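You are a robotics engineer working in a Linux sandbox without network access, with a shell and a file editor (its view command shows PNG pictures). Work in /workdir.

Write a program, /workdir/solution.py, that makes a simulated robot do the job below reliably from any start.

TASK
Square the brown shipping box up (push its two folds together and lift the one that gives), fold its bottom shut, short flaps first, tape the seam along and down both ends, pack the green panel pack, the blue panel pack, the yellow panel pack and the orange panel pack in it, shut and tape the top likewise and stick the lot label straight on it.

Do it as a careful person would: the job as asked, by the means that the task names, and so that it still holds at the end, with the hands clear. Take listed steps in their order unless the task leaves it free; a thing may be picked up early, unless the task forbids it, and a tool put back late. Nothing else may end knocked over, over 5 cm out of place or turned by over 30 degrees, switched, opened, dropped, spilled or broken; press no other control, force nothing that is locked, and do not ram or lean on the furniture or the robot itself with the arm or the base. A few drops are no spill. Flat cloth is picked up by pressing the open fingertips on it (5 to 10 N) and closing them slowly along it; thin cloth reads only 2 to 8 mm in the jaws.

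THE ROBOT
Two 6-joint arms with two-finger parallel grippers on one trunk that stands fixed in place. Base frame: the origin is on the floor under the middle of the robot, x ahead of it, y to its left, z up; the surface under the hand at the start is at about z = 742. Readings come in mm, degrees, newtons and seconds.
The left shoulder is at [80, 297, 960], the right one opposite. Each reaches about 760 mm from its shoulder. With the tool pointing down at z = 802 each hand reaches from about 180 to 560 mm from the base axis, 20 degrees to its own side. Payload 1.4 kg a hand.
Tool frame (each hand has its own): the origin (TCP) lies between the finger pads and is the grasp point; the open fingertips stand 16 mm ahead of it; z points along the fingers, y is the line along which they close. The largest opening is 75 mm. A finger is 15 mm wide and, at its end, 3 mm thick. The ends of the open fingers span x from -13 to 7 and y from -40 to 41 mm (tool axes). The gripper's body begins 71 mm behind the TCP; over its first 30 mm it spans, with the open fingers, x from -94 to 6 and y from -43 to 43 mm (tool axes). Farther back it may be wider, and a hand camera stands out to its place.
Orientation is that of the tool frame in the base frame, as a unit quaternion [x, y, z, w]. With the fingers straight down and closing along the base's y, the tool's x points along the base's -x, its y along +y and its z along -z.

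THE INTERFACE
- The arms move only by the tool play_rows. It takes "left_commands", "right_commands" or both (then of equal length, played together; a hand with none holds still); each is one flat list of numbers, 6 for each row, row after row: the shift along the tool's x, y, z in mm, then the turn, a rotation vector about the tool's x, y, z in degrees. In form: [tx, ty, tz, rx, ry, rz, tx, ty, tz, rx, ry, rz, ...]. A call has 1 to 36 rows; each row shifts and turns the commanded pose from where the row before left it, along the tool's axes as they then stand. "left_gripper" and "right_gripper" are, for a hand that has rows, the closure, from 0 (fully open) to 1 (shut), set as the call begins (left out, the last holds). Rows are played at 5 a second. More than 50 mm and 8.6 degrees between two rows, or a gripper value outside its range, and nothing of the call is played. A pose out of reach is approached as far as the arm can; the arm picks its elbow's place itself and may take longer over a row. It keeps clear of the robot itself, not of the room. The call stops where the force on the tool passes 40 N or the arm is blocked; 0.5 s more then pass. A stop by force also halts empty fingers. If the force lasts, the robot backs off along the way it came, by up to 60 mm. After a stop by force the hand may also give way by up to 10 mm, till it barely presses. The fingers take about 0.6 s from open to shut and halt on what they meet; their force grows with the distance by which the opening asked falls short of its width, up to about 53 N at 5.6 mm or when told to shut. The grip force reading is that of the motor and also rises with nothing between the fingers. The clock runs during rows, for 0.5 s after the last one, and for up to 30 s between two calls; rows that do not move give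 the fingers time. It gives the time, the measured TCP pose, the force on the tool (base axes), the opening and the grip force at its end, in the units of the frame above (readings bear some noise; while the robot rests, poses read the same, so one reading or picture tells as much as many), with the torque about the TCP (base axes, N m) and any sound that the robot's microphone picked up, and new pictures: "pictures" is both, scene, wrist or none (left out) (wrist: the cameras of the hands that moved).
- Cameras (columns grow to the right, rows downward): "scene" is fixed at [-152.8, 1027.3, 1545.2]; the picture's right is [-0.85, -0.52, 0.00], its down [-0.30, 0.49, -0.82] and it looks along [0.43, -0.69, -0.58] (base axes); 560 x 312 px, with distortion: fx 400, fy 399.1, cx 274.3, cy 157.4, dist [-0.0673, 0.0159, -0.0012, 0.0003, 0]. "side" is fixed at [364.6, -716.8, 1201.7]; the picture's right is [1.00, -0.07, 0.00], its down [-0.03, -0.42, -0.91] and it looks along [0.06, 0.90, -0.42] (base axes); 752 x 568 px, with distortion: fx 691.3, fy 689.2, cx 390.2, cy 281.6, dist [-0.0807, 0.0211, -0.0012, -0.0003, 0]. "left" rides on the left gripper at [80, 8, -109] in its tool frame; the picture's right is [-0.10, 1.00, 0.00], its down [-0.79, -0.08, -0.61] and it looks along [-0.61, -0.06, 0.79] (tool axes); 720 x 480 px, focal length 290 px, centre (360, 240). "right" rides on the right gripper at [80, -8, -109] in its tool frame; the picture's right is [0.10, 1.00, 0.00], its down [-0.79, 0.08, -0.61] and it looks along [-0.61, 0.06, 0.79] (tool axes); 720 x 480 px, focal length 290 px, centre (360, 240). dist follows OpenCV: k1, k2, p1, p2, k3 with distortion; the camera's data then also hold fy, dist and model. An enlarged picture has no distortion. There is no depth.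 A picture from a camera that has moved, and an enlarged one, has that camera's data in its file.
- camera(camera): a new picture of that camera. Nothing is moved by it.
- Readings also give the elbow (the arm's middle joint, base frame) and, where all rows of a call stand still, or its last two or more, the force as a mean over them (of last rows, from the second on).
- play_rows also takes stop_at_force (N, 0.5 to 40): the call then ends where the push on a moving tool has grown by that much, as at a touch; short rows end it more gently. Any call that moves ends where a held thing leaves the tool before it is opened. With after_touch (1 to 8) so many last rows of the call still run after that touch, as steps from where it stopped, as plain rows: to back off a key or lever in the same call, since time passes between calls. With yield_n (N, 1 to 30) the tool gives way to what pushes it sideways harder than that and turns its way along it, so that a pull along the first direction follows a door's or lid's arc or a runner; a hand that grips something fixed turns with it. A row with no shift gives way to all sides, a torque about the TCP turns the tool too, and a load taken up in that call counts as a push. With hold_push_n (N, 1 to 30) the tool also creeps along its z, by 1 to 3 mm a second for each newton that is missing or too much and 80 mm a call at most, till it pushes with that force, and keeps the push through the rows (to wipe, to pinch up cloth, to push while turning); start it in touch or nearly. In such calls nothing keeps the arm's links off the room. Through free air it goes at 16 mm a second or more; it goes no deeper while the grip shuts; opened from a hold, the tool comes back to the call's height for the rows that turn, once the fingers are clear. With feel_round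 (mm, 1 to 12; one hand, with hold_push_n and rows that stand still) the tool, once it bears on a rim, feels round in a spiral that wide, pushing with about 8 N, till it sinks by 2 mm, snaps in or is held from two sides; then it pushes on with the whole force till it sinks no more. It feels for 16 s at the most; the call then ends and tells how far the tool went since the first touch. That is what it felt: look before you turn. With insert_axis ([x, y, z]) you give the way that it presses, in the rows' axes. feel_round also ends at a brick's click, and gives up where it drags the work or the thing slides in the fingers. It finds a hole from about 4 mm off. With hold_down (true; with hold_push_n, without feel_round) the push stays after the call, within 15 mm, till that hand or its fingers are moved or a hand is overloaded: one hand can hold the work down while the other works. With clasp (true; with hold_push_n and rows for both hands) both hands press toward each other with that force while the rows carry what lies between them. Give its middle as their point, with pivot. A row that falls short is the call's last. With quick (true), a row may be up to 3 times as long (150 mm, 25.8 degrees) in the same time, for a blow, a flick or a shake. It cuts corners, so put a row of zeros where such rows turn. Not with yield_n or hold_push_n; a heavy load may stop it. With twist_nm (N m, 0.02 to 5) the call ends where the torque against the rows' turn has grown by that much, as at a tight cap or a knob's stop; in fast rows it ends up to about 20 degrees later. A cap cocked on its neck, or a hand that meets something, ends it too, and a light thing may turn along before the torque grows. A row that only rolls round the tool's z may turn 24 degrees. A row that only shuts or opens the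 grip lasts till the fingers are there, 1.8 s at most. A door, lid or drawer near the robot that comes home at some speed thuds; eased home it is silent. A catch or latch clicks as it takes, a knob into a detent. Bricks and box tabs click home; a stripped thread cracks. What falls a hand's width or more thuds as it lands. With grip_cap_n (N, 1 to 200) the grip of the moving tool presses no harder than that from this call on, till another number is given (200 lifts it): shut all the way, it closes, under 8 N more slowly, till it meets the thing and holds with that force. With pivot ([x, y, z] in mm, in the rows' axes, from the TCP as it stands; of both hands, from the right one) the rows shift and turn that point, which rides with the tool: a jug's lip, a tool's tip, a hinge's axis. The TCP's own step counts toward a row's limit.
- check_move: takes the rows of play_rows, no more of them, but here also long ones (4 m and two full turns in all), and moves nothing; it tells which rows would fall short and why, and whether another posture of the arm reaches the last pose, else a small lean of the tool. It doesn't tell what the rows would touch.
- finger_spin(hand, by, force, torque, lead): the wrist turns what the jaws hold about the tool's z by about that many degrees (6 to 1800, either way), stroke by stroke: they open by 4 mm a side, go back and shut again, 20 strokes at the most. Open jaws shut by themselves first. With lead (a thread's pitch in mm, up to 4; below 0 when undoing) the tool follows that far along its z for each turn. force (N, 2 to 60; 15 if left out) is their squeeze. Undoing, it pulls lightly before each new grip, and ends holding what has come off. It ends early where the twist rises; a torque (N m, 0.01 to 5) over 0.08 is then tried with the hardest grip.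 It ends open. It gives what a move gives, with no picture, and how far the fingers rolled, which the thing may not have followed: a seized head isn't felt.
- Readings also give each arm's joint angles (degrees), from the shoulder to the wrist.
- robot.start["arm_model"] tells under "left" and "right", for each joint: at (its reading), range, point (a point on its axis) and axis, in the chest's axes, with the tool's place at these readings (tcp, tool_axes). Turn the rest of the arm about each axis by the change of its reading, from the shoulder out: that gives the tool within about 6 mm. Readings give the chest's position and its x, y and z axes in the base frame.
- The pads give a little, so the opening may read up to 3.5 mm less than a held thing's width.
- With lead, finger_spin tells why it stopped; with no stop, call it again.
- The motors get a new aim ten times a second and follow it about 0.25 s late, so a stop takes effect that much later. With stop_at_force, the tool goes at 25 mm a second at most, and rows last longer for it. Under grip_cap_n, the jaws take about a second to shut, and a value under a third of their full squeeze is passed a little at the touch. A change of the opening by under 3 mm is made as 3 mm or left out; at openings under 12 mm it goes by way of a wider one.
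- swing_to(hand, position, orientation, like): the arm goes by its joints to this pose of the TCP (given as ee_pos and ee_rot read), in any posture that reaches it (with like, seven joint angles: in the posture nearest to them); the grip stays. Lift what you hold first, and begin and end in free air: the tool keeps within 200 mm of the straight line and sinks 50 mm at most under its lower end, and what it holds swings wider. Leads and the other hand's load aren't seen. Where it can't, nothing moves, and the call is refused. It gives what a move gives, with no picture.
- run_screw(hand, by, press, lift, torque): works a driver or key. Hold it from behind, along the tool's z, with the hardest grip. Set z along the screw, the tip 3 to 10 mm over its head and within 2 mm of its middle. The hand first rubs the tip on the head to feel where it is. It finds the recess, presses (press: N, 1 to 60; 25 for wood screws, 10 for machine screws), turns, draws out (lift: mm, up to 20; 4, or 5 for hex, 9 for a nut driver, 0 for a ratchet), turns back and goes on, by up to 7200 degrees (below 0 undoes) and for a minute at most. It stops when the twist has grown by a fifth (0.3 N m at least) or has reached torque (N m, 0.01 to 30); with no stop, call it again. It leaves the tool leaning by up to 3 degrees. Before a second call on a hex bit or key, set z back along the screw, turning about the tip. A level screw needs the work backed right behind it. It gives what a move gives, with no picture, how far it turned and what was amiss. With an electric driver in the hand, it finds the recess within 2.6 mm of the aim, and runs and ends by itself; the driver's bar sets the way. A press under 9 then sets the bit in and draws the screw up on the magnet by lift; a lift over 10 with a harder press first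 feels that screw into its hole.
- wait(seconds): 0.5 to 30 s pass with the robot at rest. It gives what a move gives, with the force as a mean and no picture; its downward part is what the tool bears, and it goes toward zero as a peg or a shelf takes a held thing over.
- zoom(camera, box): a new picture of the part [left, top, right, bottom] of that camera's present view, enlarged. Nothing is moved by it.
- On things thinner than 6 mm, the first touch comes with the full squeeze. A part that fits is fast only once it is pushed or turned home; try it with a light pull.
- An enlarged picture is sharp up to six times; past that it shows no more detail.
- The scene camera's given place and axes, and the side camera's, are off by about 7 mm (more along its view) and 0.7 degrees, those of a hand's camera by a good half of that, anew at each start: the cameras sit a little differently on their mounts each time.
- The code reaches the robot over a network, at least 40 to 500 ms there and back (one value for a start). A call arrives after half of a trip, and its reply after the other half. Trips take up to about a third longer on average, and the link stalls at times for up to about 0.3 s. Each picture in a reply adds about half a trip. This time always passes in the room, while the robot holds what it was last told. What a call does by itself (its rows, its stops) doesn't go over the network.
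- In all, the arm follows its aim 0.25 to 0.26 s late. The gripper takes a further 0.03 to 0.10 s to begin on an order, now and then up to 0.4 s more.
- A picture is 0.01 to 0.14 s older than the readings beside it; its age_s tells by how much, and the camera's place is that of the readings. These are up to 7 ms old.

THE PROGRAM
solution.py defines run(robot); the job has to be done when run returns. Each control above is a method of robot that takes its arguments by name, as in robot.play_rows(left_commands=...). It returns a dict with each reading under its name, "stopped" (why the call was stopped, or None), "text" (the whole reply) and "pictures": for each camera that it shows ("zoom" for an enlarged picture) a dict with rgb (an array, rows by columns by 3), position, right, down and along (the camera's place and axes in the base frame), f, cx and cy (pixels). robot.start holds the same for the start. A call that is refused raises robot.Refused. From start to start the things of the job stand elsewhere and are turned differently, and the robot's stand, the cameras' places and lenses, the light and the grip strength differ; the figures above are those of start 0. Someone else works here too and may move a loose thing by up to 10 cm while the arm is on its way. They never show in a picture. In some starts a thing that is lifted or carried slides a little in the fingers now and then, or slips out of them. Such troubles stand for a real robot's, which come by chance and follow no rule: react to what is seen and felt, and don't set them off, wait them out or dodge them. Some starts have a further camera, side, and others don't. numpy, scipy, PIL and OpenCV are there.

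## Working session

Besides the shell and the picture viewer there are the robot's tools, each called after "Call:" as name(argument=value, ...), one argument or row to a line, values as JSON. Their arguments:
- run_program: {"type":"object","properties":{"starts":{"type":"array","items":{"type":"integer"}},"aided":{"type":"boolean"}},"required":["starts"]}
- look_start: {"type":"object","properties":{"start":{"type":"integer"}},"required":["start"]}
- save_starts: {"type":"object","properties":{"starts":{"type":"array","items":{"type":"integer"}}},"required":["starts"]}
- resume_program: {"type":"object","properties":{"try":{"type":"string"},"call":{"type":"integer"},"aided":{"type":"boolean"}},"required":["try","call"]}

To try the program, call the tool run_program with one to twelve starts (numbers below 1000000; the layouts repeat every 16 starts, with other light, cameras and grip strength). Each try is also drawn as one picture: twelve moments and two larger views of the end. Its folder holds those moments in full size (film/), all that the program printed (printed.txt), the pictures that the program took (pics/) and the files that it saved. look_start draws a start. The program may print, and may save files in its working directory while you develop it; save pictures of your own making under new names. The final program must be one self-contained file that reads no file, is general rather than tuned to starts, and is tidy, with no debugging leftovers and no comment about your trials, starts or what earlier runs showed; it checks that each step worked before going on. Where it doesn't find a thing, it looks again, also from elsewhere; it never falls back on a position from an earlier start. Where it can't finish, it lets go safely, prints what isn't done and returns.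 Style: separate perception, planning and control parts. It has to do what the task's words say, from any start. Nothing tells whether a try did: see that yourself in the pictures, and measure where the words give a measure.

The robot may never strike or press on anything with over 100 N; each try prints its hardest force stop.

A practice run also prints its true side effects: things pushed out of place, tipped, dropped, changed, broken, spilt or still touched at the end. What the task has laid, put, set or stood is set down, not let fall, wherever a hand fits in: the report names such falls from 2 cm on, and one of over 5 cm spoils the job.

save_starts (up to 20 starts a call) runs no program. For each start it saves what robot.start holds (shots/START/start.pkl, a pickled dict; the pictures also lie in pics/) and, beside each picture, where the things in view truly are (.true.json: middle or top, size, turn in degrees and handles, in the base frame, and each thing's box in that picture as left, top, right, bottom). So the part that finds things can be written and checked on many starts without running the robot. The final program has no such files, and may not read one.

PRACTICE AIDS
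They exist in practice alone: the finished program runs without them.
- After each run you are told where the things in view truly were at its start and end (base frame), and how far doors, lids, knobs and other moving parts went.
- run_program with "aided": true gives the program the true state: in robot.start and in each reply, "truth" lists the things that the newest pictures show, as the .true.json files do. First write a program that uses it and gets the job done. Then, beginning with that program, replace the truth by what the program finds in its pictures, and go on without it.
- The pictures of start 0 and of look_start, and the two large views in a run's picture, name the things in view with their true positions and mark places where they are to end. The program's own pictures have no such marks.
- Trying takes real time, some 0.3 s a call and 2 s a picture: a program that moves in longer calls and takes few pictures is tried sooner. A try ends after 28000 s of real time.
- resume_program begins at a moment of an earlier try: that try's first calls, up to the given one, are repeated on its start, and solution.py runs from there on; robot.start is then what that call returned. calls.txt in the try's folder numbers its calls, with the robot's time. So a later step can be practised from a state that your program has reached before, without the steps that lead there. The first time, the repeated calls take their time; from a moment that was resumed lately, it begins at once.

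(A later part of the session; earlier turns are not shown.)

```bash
    def release(self, hand, opening):
        self.rig.last[hand], self.rig.loads[hand] = Step(self.rig.target(hand)), None
        self.rig.shift(hand, 0 * EZ)
        self.rig.grip(hand, opening, grip_cap_n=200)

    def set_down(self, hand, place, opening):
        """Sets the held thing down on the table, and sees that it lies there."""
        rig, thing = self.rig, self.rig.loads[hand].thing
        self.go(hand, (place @ rig.loads[hand].grip).moved(EZ * 55))
        tool = place @ self.check_load(hand).grip
        rig.move(hand, tool.moved(EZ * 40), tool.moved(EZ * 8), step=10)
        rig.move(hand, tool.moved(-EZ), step=4)
        self.release(hand, opening)
        self.scene.put(thing, place)
        rig.move(hand, tool.moved(EZ * 55), step=15)
        return self.find(thing.name, rig.look(hand))


E
cat > src/90_job.py <<'E'
# ======================================================================================
# Control: the job
# ======================================================================================


class Job(Worker):
    """The steps of the job; each one looks before it acts and checks what it has done."""

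    def __init__(self, robot):
        super().__init__(robot)
        self.spot = self.room = None
        self.packed = []

    def steps(self):
        return [('look the table over', self.survey), ('square the box up', self.square), ('stand it bottom up', self.stand_up),
                ('fold the bottom shut', self.fold_bottom), ('tape the bottom', self.tape), ('turn the box upright', self.flip),
                *[('pack the %s panel pack' % colour, partial(self.pack, colour)) for colour in PACK_COLOURS],
                ('fold the top shut', self.fold_top), ('tape the top', self.tape), ('put the tape gun back', self.return_gun),
                ('stick the lot label on', self.label)]

    # ---- getting ready

    def calibrate(self):
        """Measures both arms' errors by viewing the still scene from many postures; gives the scene's points."""
        rig, postures = self.rig, np.array(CALIBRATION_POSTURES, float)
        for hand in sorted(HANDS, key=lambda hand: -SIDE[hand] * rig.tool(hand).p[1]):
            rig.arms[hand].errors[:] = 0
            rig.travel(hand, rig.arms[hand].forward(postures[0]), self.scene.blocks(), WIDEST)
        views = []
        for posture in postures:
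            rig.sweep({hand: [posture] for hand in HANDS})
            views += rig.look(*HANDS)
        points, sound = calibrate_arms(rig.arms, views)
        if not sound:
            raise Setback('the arms could not be calibrated')
        return points

    def survey(self):
        self.scene.fixed = FURNITURE + [find_card(self.calibrate()), NOT_YET_SEEN[1]]
        views = self.look_around()
        for name in self.scene:
            self.find(name, views)
        error = height_error(self.scene, views)
        for arm in self.rig.arms.values():
            arm.errors[8] -= error
        for view in views:
            view.place()
        for name in self.scene:
            self.note(name, views)
        self.scene.fixed, self.scene.table = self.scene.fixed[:-1], find_table(views)
        self.spot, self.room = self.plan.work_spot()

    def hand_for(self, colour):
        thing = self.scene[colour] if self.scene[colour].pose else self.find(colour)
        return 'left' if thing.pose.p[1] > 0 else 'right'

    def take_pack(self, hand, colour, tilts):
        self.take(hand, colour, lambda thing: need(*self.plan.pack_grip(thing, hand, tilts), 'grip the %s pack' % colour, -10),
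                  PACK_OPENING, 12)

    def move_pack(self, colour, room):
        """Sets a pack down out of the way, where it is easy to pick up."""
        hand = next((hand for hand in HANDS if self.rig.loads[hand]), None) or self.hand_for(colour)
        origin = self.scene[colour].pose
        if not self.rig.loads[hand]:
            self.take_pack(hand, colour, (0, 12, 25, 40))
        load = self.rig.loads[hand]
        grips = [load.grip, Pose(load.grip.p, axes(-EZ, load.grip.R[:, 0] * EX))]
        origin = origin or self.rig.tool(hand) @ load.grip.inv()
        self.set_down(hand, self.plan.parking(load.thing, origin, hand, grips, PACK_OPENING, room, range(0, 360, 45)), PACK_OPENING)

    def make_room(self, room):
        for name in self.plan.in_the_way(room):
            self.persist(self.turn_gun if name == 'tape gun' else partial(self.move_pack, name), np.vstack([room, self.room]))

    # ---- squaring the box up

    def square(self):
        box = self.see_box(sleeve(self.scene['box'].joints[0], 40))
        if box.joints[0] > 70:
            return
        for may_drag in (True, True, False):
            goal, shift, room = self.plan.squaring_plan(box.pose, self.spot, may_drag and box.joints[0] < 10)
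            self.make_room(room)
            if goal is box.pose:
                break
            self.perform([Motion(hand, dragging_path(box.pose, goal, hand)) for hand in HANDS], 7)
            box = self.see_box(pose=goal)
        self.open_sleeve(box.pose, shift, max(box.joints[0] - 10, 0))
        if self.see_box(sleeve(90, 40), box.pose @ Pose(EX * shift)).joints[0] < 70:
            raise Setback('the box has not opened')

    def open_sleeve(self, flat, shift, start):
        """Pushes the two folds together, lifts the right one and bends the corners past square, so that they stay square."""
        rig, strokes, floor = self.rig, squaring_strokes(flat, shift, start), {}
        for hand in HANDS:
            self.go(hand, strokes['ready'][hand][0], 0)
        for hand in HANDS:
            rig.shift(hand, -EZ * 40, step=5, stop_at_force=4)
            floor[hand] = np.clip((rig.tool(hand) @ FINGERTIP)[2] - MAT_Z, -4, 3)
        for name, step in (('raise', 7), ('shift', 8), ('pass', 8), ('leave', 14), ('bend', 10), ('ease', 8)):
            rig.follow({hand: [at.pose.moved(EZ * floor[hand]) for at in path] for hand, path in strokes[name].items()},
                       step=step, rest=4 * (name == 'bend'))

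    def stand_up(self):
        tube = self.scene['box']
        motions, score = self.plan.both(self.plan.roll, tube.pose, self.spot, 'tape gun', *PACK_COLOURS)
        if score < 3:
            goal = facing_robot(tube.pose.p[0], np.clip(tube.pose.p[1], self.spot.p[1] - 20, self.spot.p[1] + 20))
            self.move_box(self.plan.align, goal, 'turn the sleeve')
            self.see_box(pose=goal)
        self.move_box(self.plan.roll, self.spot, 'stand the box up')
        self.see_box(standing_box(UPTURNED_RIM), at_height(self.spot, UPTURNED_RIM))

    def move_box(self, way, goal, what):
        motions = need(*self.plan.both(way, self.scene['box'].pose, goal, 'tape gun', *PACK_COLOURS), what, -6)
        self.make_room(np.vstack([self.plan.swept(motions), self.room]))
        self.perform(motions)

    def turn_box(self, yaw, tolerance):
        """Turns the standing box on the spot with a fingertip at each of two opposite corners."""
        for _ in range(ATTEMPTS):
            box = self.scene['box'].pose
            if abs(wrap(yaw - box.yaw)) < tolerance:
                return
            across = level((yaw + box.yaw) / 2 + 90)
            goal = flat_pose(box.p + across * np.clip((self.spot.p - box.p) @ across, -15, 15), yaw)
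            motions, score = self.plan.both(self.plan.spin, box, goal)
            if score < 8:
                motions, score = max((motions, score), self.plan.both(self.plan.spin, box, flat_pose(box.p, yaw), ends=True),
                                     key=lambda plan: plan[1])
            self.perform(need(motions, score, 'turn the box'))
            self.see_box(pose=goal)

    def flip(self):
        self.turn_box(facing_robot(*self.scene['box'].pose.p[:2]).yaw, 4)
        self.move_box(self.plan.flip, self.spot, 'turn the box over')
        self.see_box(standing_box(UPRIGHT_RIM), at_height(self.spot, UPRIGHT_RIM))

    # ---- folding flaps

    def crease(self, box, hands, start, top):
        """Bends short flaps far down into the box, so that they spring back to about level."""
        rig = self.rig
        rig.follow({hand: [short_flap(box, hand, a, force=np.clip((a - start) / 5, 0, 4.5) if start < 90 else 4.5)
                           for a in [*range(start, top, 10), top]] for hand in hands}, step=10, rest=3)
        rig.follow({hand: [short_flap(box, hand, a) for a in range(top - 10, 55, -10)]
                    + [short_flap(box, hand, 55, 60), short_flap(box, hand, 10, 100)] for hand in hands}, step=14)

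    def fold_long(self, box, hands, force, radius=58, aside=0):
        """Folds long flaps down; tells whether they got past the short ones."""
        rig = self.rig
        at = partial(long_flap, box, radius=radius, aside=aside)
        for hand in hands:
            self.go(hand, at(hand, -18), 0)
        rig.follow({hand: [at(hand, a, force=np.clip(a / 2, 0, force)) for a in range(-5, 41, 5)] for hand in hands}, step=8, rest=2)
        if min(rig.overshoot(hand) for hand in hands) < -12:
            rig.follow({hand: [at(hand, -18)] for hand in hands}, step=12)
            return False
        rig.follow({hand: [at(hand, a, force=force) for a in range(50, 91, 10)] for hand in hands}, step=8, rest=2)
        return True

    def let_flaps_go(self, box, aside=0):
        self.rig.follow({hand: [long_flap(box, hand, a, 58, max(0, a - 48) / 7, aside) for a in range(90, 29, -10)]
                         + [long_flap(box, hand, 30, 95, 0, 70)] for hand in HANDS}, step=10)
        if self.see_box(standing_box(box.p[2], 70, 48)).joints[3:].min() < 25:
            raise Setback('a long flap has not stayed folded')

    def fold_bottom(self):
        start = -10
        for top in (164, 170, 176):
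            box = self.scene['box'].pose
            for hand in HANDS:
                self.go(hand, short_flap(box, hand, -30, 55), 0)
            self.crease(box, HANDS, start, top)
            box, start = self.see_box(standing_box(UPTURNED_RIM, 85, 0)).pose, 60
            if self.fold_long(box, HANDS, 7):
                return self.let_flaps_go(box)
            self.see_box()
        raise Failure('the short flaps keep blocking the long ones')

    def fold_top(self):
        """The packs leave room to crease the right short flap only; the left one is held down till a long flap covers it."""
        rig, box = self.rig, self.see_box().pose
        at = {'left': partial(short_flap, box, 'left', aside=28), 'right': partial(short_flap, box, 'right')}
        for hand in HANDS:
            self.go(hand, at[hand](-30, 55), 0)
        rig.follow({hand: [at[hand](a, force=np.clip(a / 5, 0, 4.5)) for a in range(-10, 91, 10)] for hand in HANDS}, step=10)
        rig.move('left', at['left'](96, 40, 5, 19), at['left'](96, 40, 14, 19), step=8)
        self.crease(box, ['right'], 100, 164)
        rig.move('left', at['left'](96, 40, 0, 25), at['left'](96, 60, 0, 30), at['left'](96, 60, 19, 30), step=8)
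        if not self.fold_long(box, ['right'], 8.5, 58, 12):
            raise Setback('the near flap is blocked')
        rig.move('right', long_flap(box, 'right', 90, 28, 8, 12), long_flap(box, 'right', 90, 28, 19, 12), step=8)
        rig.move('left', at['left'](90, 60, 0, 30), at['left'](60, 80, 0, 30), at['left'](10, 110), step=12)
        if not self.fold_long(box, ['left'], 7.5, 55, 12):
            raise Setback('the far flap is blocked')
        self.let_flaps_go(box, 12)

    # ---- packing

    def pack(self, colour):
        rig = self.rig
        hand = next((hand for hand in HANDS if rig.loads[hand]), None) or self.hand_for(colour)
        if not rig.loads[hand]:
            if self.plan.pack_grip(self.scene[colour], hand, (0,))[1] < 0:
                self.move_pack(colour, self.room)
            self.take_pack(hand, colour, (0,))
        box = self.see_box().pose
        x, y, layer = PACK_SLOTS[len(self.packed)]
        slot = x, y, MAT_Z + 2 * BOARD + layer * self.packed[-2].bulk[0][0][2] if layer else MAT_Z + 2 * BOARD

        def way_in():
            load = self.check_load(hand)
            motions = (Motion(hand, packing_path(box, hand, load, slot, tilt), 46, load) for tilt in (15, 22, 30, 38))
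            return need(*self.plan.choose(motions, None), 'reach into the box').steps
        self.go(hand, way_in()[0])
        entry, between, low, standing = way_in()
        rig.move(hand, entry, between, step=12)
        rig.settle(hand)
        rig.move(hand, low, step=9)
        rig.move(hand, standing, step=4)
        thing = rig.loads[hand].thing
        if rig.tool(hand).p[2] - standing.pose.p[2] > 15:
            rig.move(hand, between, entry, step=12)
            raise Setback('the %s pack does not go down' % colour)
        self.release(hand, rig.opening(hand) + 9)
        rig.move(hand, between, entry, step=15)
        self.packed.append(self.scene.pop(thing.name))
        rig.look(hand)

    # ---- taping

    def gun_parking(self, near, room):
        return self.plan.parking(self.scene['tape gun'], near, 'right', [CARRY_GRIP, WORK_GRIP], GUN_OPENING, room, (76, 90, 104, -76, -90, -104))

    def turn_gun(self, room):
        """Lays the gun out of the way, turned so that the wrist can take it in its working grip."""
        if not self.rig.loads['right']:
            self.take('right', 'tape gun', lambda gun: CARRY_GRIP, GUN_OPENING, 200)
        self.set_down('right', self.gun_parking(self.rig.tool('right') @ CARRY_GRIP.inv(), room), GUN_OPENING)

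    def tape(self):
        rig, gun = self.rig, self.scene['tape gun']
        self.turn_box(TAPING_YAW, 7)
        if self.plan.gripping(gun, (gun if gun.pose else self.find('tape gun')).pose, 'right', WORK_GRIP, GUN_OPENING) < 5:
            self.persist(self.turn_gun, self.room)
        rest = gun.pose
        self.take('right', 'tape gun', lambda gun: WORK_GRIP, GUN_OPENING, 200)
        rig.shift('right', EZ * 90, step=15)
        box = self.see_box().pose
        self.lay_tape(box)
        self.set_down('right', rest, GUN_OPENING)
        self.find('box', self.watch_box((box.yaw - 10, box.yaw + 140)))

    def lay_tape(self, box):
        """Rolls tape up the right end, along the seam and down the left end, while the left hand holds the flaps and the box."""
        rig = self.rig
        steady = need(*self.plan.steadying(box, rig.loads['right']), 'hold the box for taping').steps
        self.go('left', seam_hold(box, 80), WIDEST)
        rig.move('left', seam_hold(box, 45), seam_hold(box, 30, 11), seam_hold(box, 0, 11), step=8, rest=2)
        rig.grip('left', 30)
        self.scene.put(standing_box(box.p[2], 90, 90, 10), box)
        self.go('right', taping_strokes(box, rig.loads['right'].grip)['ready'][0])
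        strokes = taping_strokes(box, self.check_load('right').grip)
        self.roll_on(strokes['up'])
        self.roll_on(strokes['over'])
        rig.move('left', seam_hold(box), seam_hold(box, 30), step=12)
        self.go('left', steady[0], 0)
        rig.move('left', *steady[1:], step=8)
        rig.move('right', *strokes['along'], step=8)
        self.roll_on(strokes['down'] + strokes['cut'])
        rig.move('left', *steady[1::-1], step=12)
        rig.travel('left', self.rest_pose('left'), self.scene.blocks())
        rig.move('right', *strokes['off'], step=14)

    def roll_on(self, stroke):
        """Presses the roller on where the stroke begins to press, and shifts the rest to where the surface is felt to be."""
        rig = self.rig
        pressed = next(k for k, step in enumerate(stroke) if step.push.any()) + 2
        rig.move('right', *stroke[:pressed], step=8)
        felt = unit(stroke[pressed].push) * np.clip(rig.overshoot('right'), -5, 15)
        rig.move('right', *[Step(step.pose.moved(felt), step.push, step.at) for step in stroke[pressed:]], step=8)

    def return_gun(self):
        gun = self.scene['tape gun']
        if gun.pose and not moved_much(gun.origin or gun.pose, gun.pose, 15, 8):
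            return
        if not self.rig.loads['right']:
            self.take('right', 'tape gun', lambda gun: CARRY_GRIP, GUN_OPENING, 200)
        if moved_much(gun.origin, self.set_down('right', gun.origin, GUN_OPENING).pose, 25, 12):
            raise Setback('the tape gun does not lie where it lay')

    # ---- labelling

    def label(self):
        rig, box = self.rig, self.see_box().pose
        label = self.scene['lot label']
        bearing = heading(outward('left', label.pose.p))
        self.go('left', self.plan.viewpoint('left', label.pose.p, bearing, self.plan.space(), 230, 62), WIDEST)
        label = self.find('lot label', rig.look('left'))
        grip, place = self.plan.labelling(label, box)
        self.peel_label(label, grip)
        self.stick_label(grip, place)
        self.see_box()

    def peel_label(self, label, grip):
        rig, pinch = self.rig, label.pose @ grip
        self.go('left', pinch @ Pose(-EZ * 40), 22)
        rig.settle('left')
        rig.move('left', pinch, step=8)
        rig.settle('left')
        rig.grip('left', 0)
        rig.move('left', *[pinch.moved(label.pose.R @ way) for way in ((0, -15, 10), (0, -25, 35))], step=5)
        rig.shift('left', EZ * 35, step=10)
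        rig.loads['left'] = Load(label, grip)

    def stick_label(self, grip, place):
        rig, laid = self.rig, place @ grip
        self.go('left', laid.moved(EZ * 60))
        rig.move('left', laid.moved(EZ * 36), step=8)
        rig.settle('left')
        rig.look('right')
        rig.move('left', laid.moved(EZ * 4), step=4)
        top, space = Space(self.scene['box'].blocks()), self.plan.space('box', spheres=rig.spheres('left'))

        def dab(R, x, y):
            return [touch(place @ (x, y, 0), -EZ, R, *press) for press in ((0, 20), (0, 0), (7, 0), (7, 0), (0, 0), (0, 12))]
        R = need(*best(attitudes(-place.R[:, 1], (20, 35, 50)),
                       lambda R, floor: self.plan.rate(Motion('right', dab(R, 0, 25)[:3]), floor, space, [top] * 3)), 'press the label on')
        self.go('right', dab(R, 0, 25)[0], 0)
        rig.move('right', *dab(R, 0, 25)[1:4], step=8)
        rig.loads['left'] = None
        rig.grip('left', 8)
        back = -unit(laid.R[:, 2] * (1, 1, 0))
        rig.move('left', laid.moved(back * 15 + EZ * 4), step=4)
        rig.move('left', laid.moved(back * 45 + EZ * 4), laid.moved(back * 60 + EZ * 40), step=10)
        self.go('left', self.rest_pose('left'))
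        rig.move('right', *dab(R, 0, 25)[4:], *[step for x, y in ((0, 0), (0, -30)) for step in dab(R, x, y)], step=8)

    def finish(self):
        for hand in HANDS:
            self.go(hand, self.rest_pose(hand))


def run(robot):
    job = Job(robot)
    steps = job.steps()
    try:
        while steps:
            job.persist(steps[0][1])
            steps.pop(0)
    except (Failure, robot.Refused) as failure:
        print('Stopped because %s. Not done: %s.' % (failure, '; '.join(name for name, _ in steps)))
    job.finish()
E
python3 - <<'E'
def sub(p,a,b):
    p='/workdir/src/'+p; s=open(p).read(); assert a in s,(p,a); open(p,'w').write(s.replace(a,b))
sub('25_things.py',"self.pose = self.joints = None","self.pose, self.origin, self.joints = None, None, shape.joints")
sub('45_fitting.py',"OUTLINE_TOL","IN_FINGERS = vec(12, 1, 8, 1, 10, 1)\nOUTLINE_TOL") if 0 else sub('45_fitting.py',"OUTLINE_TOLERANCE = 3.0","IN_FINGERS = vec(12, 1, 6, 1, 8, 1)\nOUTLINE_TOLERANCE = 3.0")
sub('65_planner.py',"def parking(self, thing, hand,","def parking(self, thing, near, hand,")
sub('65_planner.py',"thing.pose.gap(pose) @ vec(1, .5)","vec(1, .5) @ near.gap(pose)")
sub('60_clearance.py',"class Space:",'''def apart(spheres, others):
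    return (cdist(spheres[:, :3], others[:, :3]) - spheres[:, 3:] - others[:, 3]).min()


class Space:''')
sub('60_clearance.py',"def hand_spheres","@lru_cache(maxsize=64)\ndef hand_spheres")
sub('10_geometry.py',"cached_property, partial","cached_property, lru_cache, partial")
E
cat > tools/sub.py <<'E'
def sub(p,a,b):
    import glob
    p=glob.glob('/workdir/src/%s*'%p)[0] if '/' not in p else p; s=open(p).read(); assert s.count(a)==1,(p,s.count(a),a); open(p,'w').write(s.replace(a,b))
def swap(p,start,end,new):
    """replace from `start` up to (not including) `end`"""
    import glob
    p=glob.glob('/workdir/src/%s*'%p)[0] if '/' not in p else p; s=open(p).read(); assert s.count(start)==1,(p,s.count(start),start); a=s.index(start); b=s.index(end,a+1) if end else len(s); open(p,'w').write(s[:a]+new+s[b:])
E
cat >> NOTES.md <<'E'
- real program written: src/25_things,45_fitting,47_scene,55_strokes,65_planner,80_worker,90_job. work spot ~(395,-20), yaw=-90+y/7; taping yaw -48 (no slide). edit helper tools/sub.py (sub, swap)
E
```

```text
(no output)
```

```bash
cd /workdir && ls -la . src dev tools old 2>/dev/null | head -120 && wc -l src/*
```

```text
.:
total 112
drwxr-xr-x 11 agent agent  4096 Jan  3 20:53 .
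drwxr-xr-x 22 root  root   4096 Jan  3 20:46 ..
-rwxr-xr-x  1 agent agent   863 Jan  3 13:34 build.py
drwxr-xr-x  2 agent agent  4096 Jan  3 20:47 dev
drwxr-xr-x  3 agent agent  4096 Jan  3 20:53 old
drwxr-xr-x  2 agent agent  4096 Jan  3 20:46 pics
drwxr-xr-x 70 agent agent  4096 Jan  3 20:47 runs
drwxr-xr-x 38 agent agent  4096 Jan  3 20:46 shots
-rw-r--r--  1 agent agent 54813 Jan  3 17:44 solution.py
drwxr-xr-x  2 agent agent  4096 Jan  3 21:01 src
drwxr-xr-x  3 agent agent  4096 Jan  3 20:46 start0
drwxr-xr-x  2 agent agent  4096 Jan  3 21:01 tools
drwxr-xr-x  2 agent agent  4096 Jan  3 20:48 view

dev:
total 200
drwxr-xr-x  2 agent agent  4096 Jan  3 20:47 .
drwxr-xr-x 11 agent agent  4096 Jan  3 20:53 ..
-rw-r--r--  1 agent agent  1193 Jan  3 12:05 cal1.py
-rw-r--r--  1 agent agent   565 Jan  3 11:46 e1.py
-rw-r--r--  1 agent agent  1946 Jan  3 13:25 e10.py
-rw-r--r--  1 agent agent  1750 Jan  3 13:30 e11.py
-rw-r--r--  1 agent agent  1509 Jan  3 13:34 e12.py
-rw-r--r--  1 agent agent  1008 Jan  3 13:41 e13.py
-rw-r--r--  1 agent agent   895 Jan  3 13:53 e14.py
-rw-r--r--  1 agent agent  1452 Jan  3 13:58 e15.py
-rw-r--r--  1 agent agent  1305 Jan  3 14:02 e16.py
-rw-r--r--  1 agent agent   687 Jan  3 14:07 e17.py
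-rw-r--r--  1 agent agent  2074 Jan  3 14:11 e18.py
-rw-r--r--  1 agent agent  1270 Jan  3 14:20 e19.py
-rw-r--r--  1 agent agent  1992 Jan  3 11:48 e2.py
-rw-r--r--  1 agent agent  1406 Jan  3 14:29 e20.py
-rw-r--r--  1 agent agent  1301 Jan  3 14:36 e21.py
-rw-r--r--  1 agent agent  1187 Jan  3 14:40 e22.py
-rw-r--r--  1 agent agent   851 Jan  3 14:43 e23.py
-rw-r--r--  1 agent agent   860 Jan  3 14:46 e24.py
-rw-r--r--  1 agent agent   287 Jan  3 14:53 e25.py
-rw-r--r--  1 agent agent  2424 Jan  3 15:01 e26.py
-rw-r--r--  1 agent agent  1629 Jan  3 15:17 e27.py
-rw-r--r--  1 agent agent  1062 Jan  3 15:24 e28.py
-rw-r--r--  1 agent agent  1426 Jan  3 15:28 e29.py
-rw-r--r--  1 agent agent   672 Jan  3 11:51 e3.py
-rw-r--r--  1 agent agent  1742 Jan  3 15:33 e30.py
-rw-r--r--  1 agent agent  1243 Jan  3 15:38 e31.py
-rw-r--r--  1 agent agent  1446 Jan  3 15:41 e32.py
-rw-r--r--  1 agent agent   793 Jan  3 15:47 e33.py
-rw-r--r--  1 agent agent   970 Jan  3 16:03 e34.py
-rw-r--r--  1 agent agent   973 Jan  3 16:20 e35.py
-rw-r--r--  1 agent agent  1216 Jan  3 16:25 e36.py
-rw-r--r--  1 agent agent   799 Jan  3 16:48 e37.py
-rw-r--r--  1 agent agent   839 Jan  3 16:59 e38.py
-rw-r--r--  1 agent agent  1564 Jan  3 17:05 e39.py
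-rw-r--r--  1 agent agent  1338 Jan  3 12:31 e4.py
-rw-r--r--  1 agent agent   254 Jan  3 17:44 e40.py
-rw-r--r--  1 agent agent  2259 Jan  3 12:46 e5.py
-rw-r--r--  1 agent agent  1386 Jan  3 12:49 e6.py
-rw-r--r--  1 agent agent   549 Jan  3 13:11 e7.py
-rw-r--r--  1 agent agent   700 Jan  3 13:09 e8.py
-rw-r--r--  1 agent agent   809 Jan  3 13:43 e9.py
-rw-r--r--  1 agent agent 18412 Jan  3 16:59 harness.py
-rw-r--r--  1 agent agent  8122 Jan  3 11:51 lib0.py

old:
total 36
drwxr-xr-x  3 agent agent  4096 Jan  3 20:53 .
drwxr-xr-x 11 agent agent  4096 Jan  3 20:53 ..
-rw-r--r--  1 agent agent 18412 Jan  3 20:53 harness1.py
-rw-r--r--  1 agent agent  2571 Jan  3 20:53 lib1.py
drwxr-xr-x  2 agent agent  4096 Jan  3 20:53 src1

src:
total 140
drwxr-xr-x  2 agent agent  4096 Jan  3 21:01 .
drwxr-xr-x 11 agent agent  4096 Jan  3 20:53 ..
-rw-r--r--  1 agent agent  3224 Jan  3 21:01 10_geometry.py
-rw-r--r--  1 agent agent  5786 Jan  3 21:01 20_arm.py
-rw-r--r--  1 agent agent  6099 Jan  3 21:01 25_things.py
-rw-r--r--  1 agent agent  5256 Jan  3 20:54 30_view.py
-rw-r--r--  1 agent agent 10078 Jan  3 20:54 40_calibration.py
-rw-r--r--  1 agent agent  6301 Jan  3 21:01 45_fitting.py
-rw-r--r--  1 agent agent  3813 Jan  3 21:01 47_scene.py
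-rw-r--r--  1 agent agent 12671 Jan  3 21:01 55_strokes.py
-rw-r--r--  1 agent agent  5059 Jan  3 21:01 60_clearance.py
-rw-r--r--  1 agent agent 14252 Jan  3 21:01 65_planner.py
-rw-r--r--  1 agent agent  9462 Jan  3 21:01 70_control.py
-rw-r--r--  1 agent agent  7569 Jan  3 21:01 80_worker.py
-rw-r--r--  1 agent agent 18136 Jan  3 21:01 90_job.py

tools:
total 64
drwxr-xr-x  2 agent agent 4096 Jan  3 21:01 .
drwxr-xr-x 11 agent agent 4096 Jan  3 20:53 ..
-rw-r--r--  1 agent agent 3647 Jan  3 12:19 anchor.py
-rwxr-xr-x  1 agent agent 2154 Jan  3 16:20 dry.py
-rw-r--r--  1 agent agent 2381 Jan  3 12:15 fitkin.py
-rw-r--r--  1 agent agent 2377 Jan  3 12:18 fitkin2.py
-rw-r--r--  1 agent agent 1070 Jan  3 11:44 kin.py
-rwxr-xr-x  1 agent agent  291 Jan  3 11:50 last.sh
-rw-r--r--  1 agent agent  630 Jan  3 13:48 layouts.py
-rw-r--r--  1 agent agent 3424 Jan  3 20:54 lib.py
-rw-r--r--  1 agent agent  670 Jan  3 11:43 montage.py
-rw-r--r--  1 agent agent 1638 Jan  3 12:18 ortho.py
-rw-r--r--  1 agent agent 1284 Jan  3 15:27 plan.py
-rw-r--r--  1 agent agent 4889 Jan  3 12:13 sfm.py
-rw-r--r--  1 agent agent  516 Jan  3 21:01 sub.py
   131 src/10_geometry.py
   105 src/20_arm.py
   117 src/25_things.py
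    90 src/30_view.py
   191 src/40_calibration.py
   125 src/45_fitting.py
    76 src/47_scene.py
   233 src/55_strokes.py
   104 src/60_clearance.py
   249 src/65_planner.py
   175 src/70_control.py
   160 src/80_worker.py
   355 src/90_job.py
  2111 total
```

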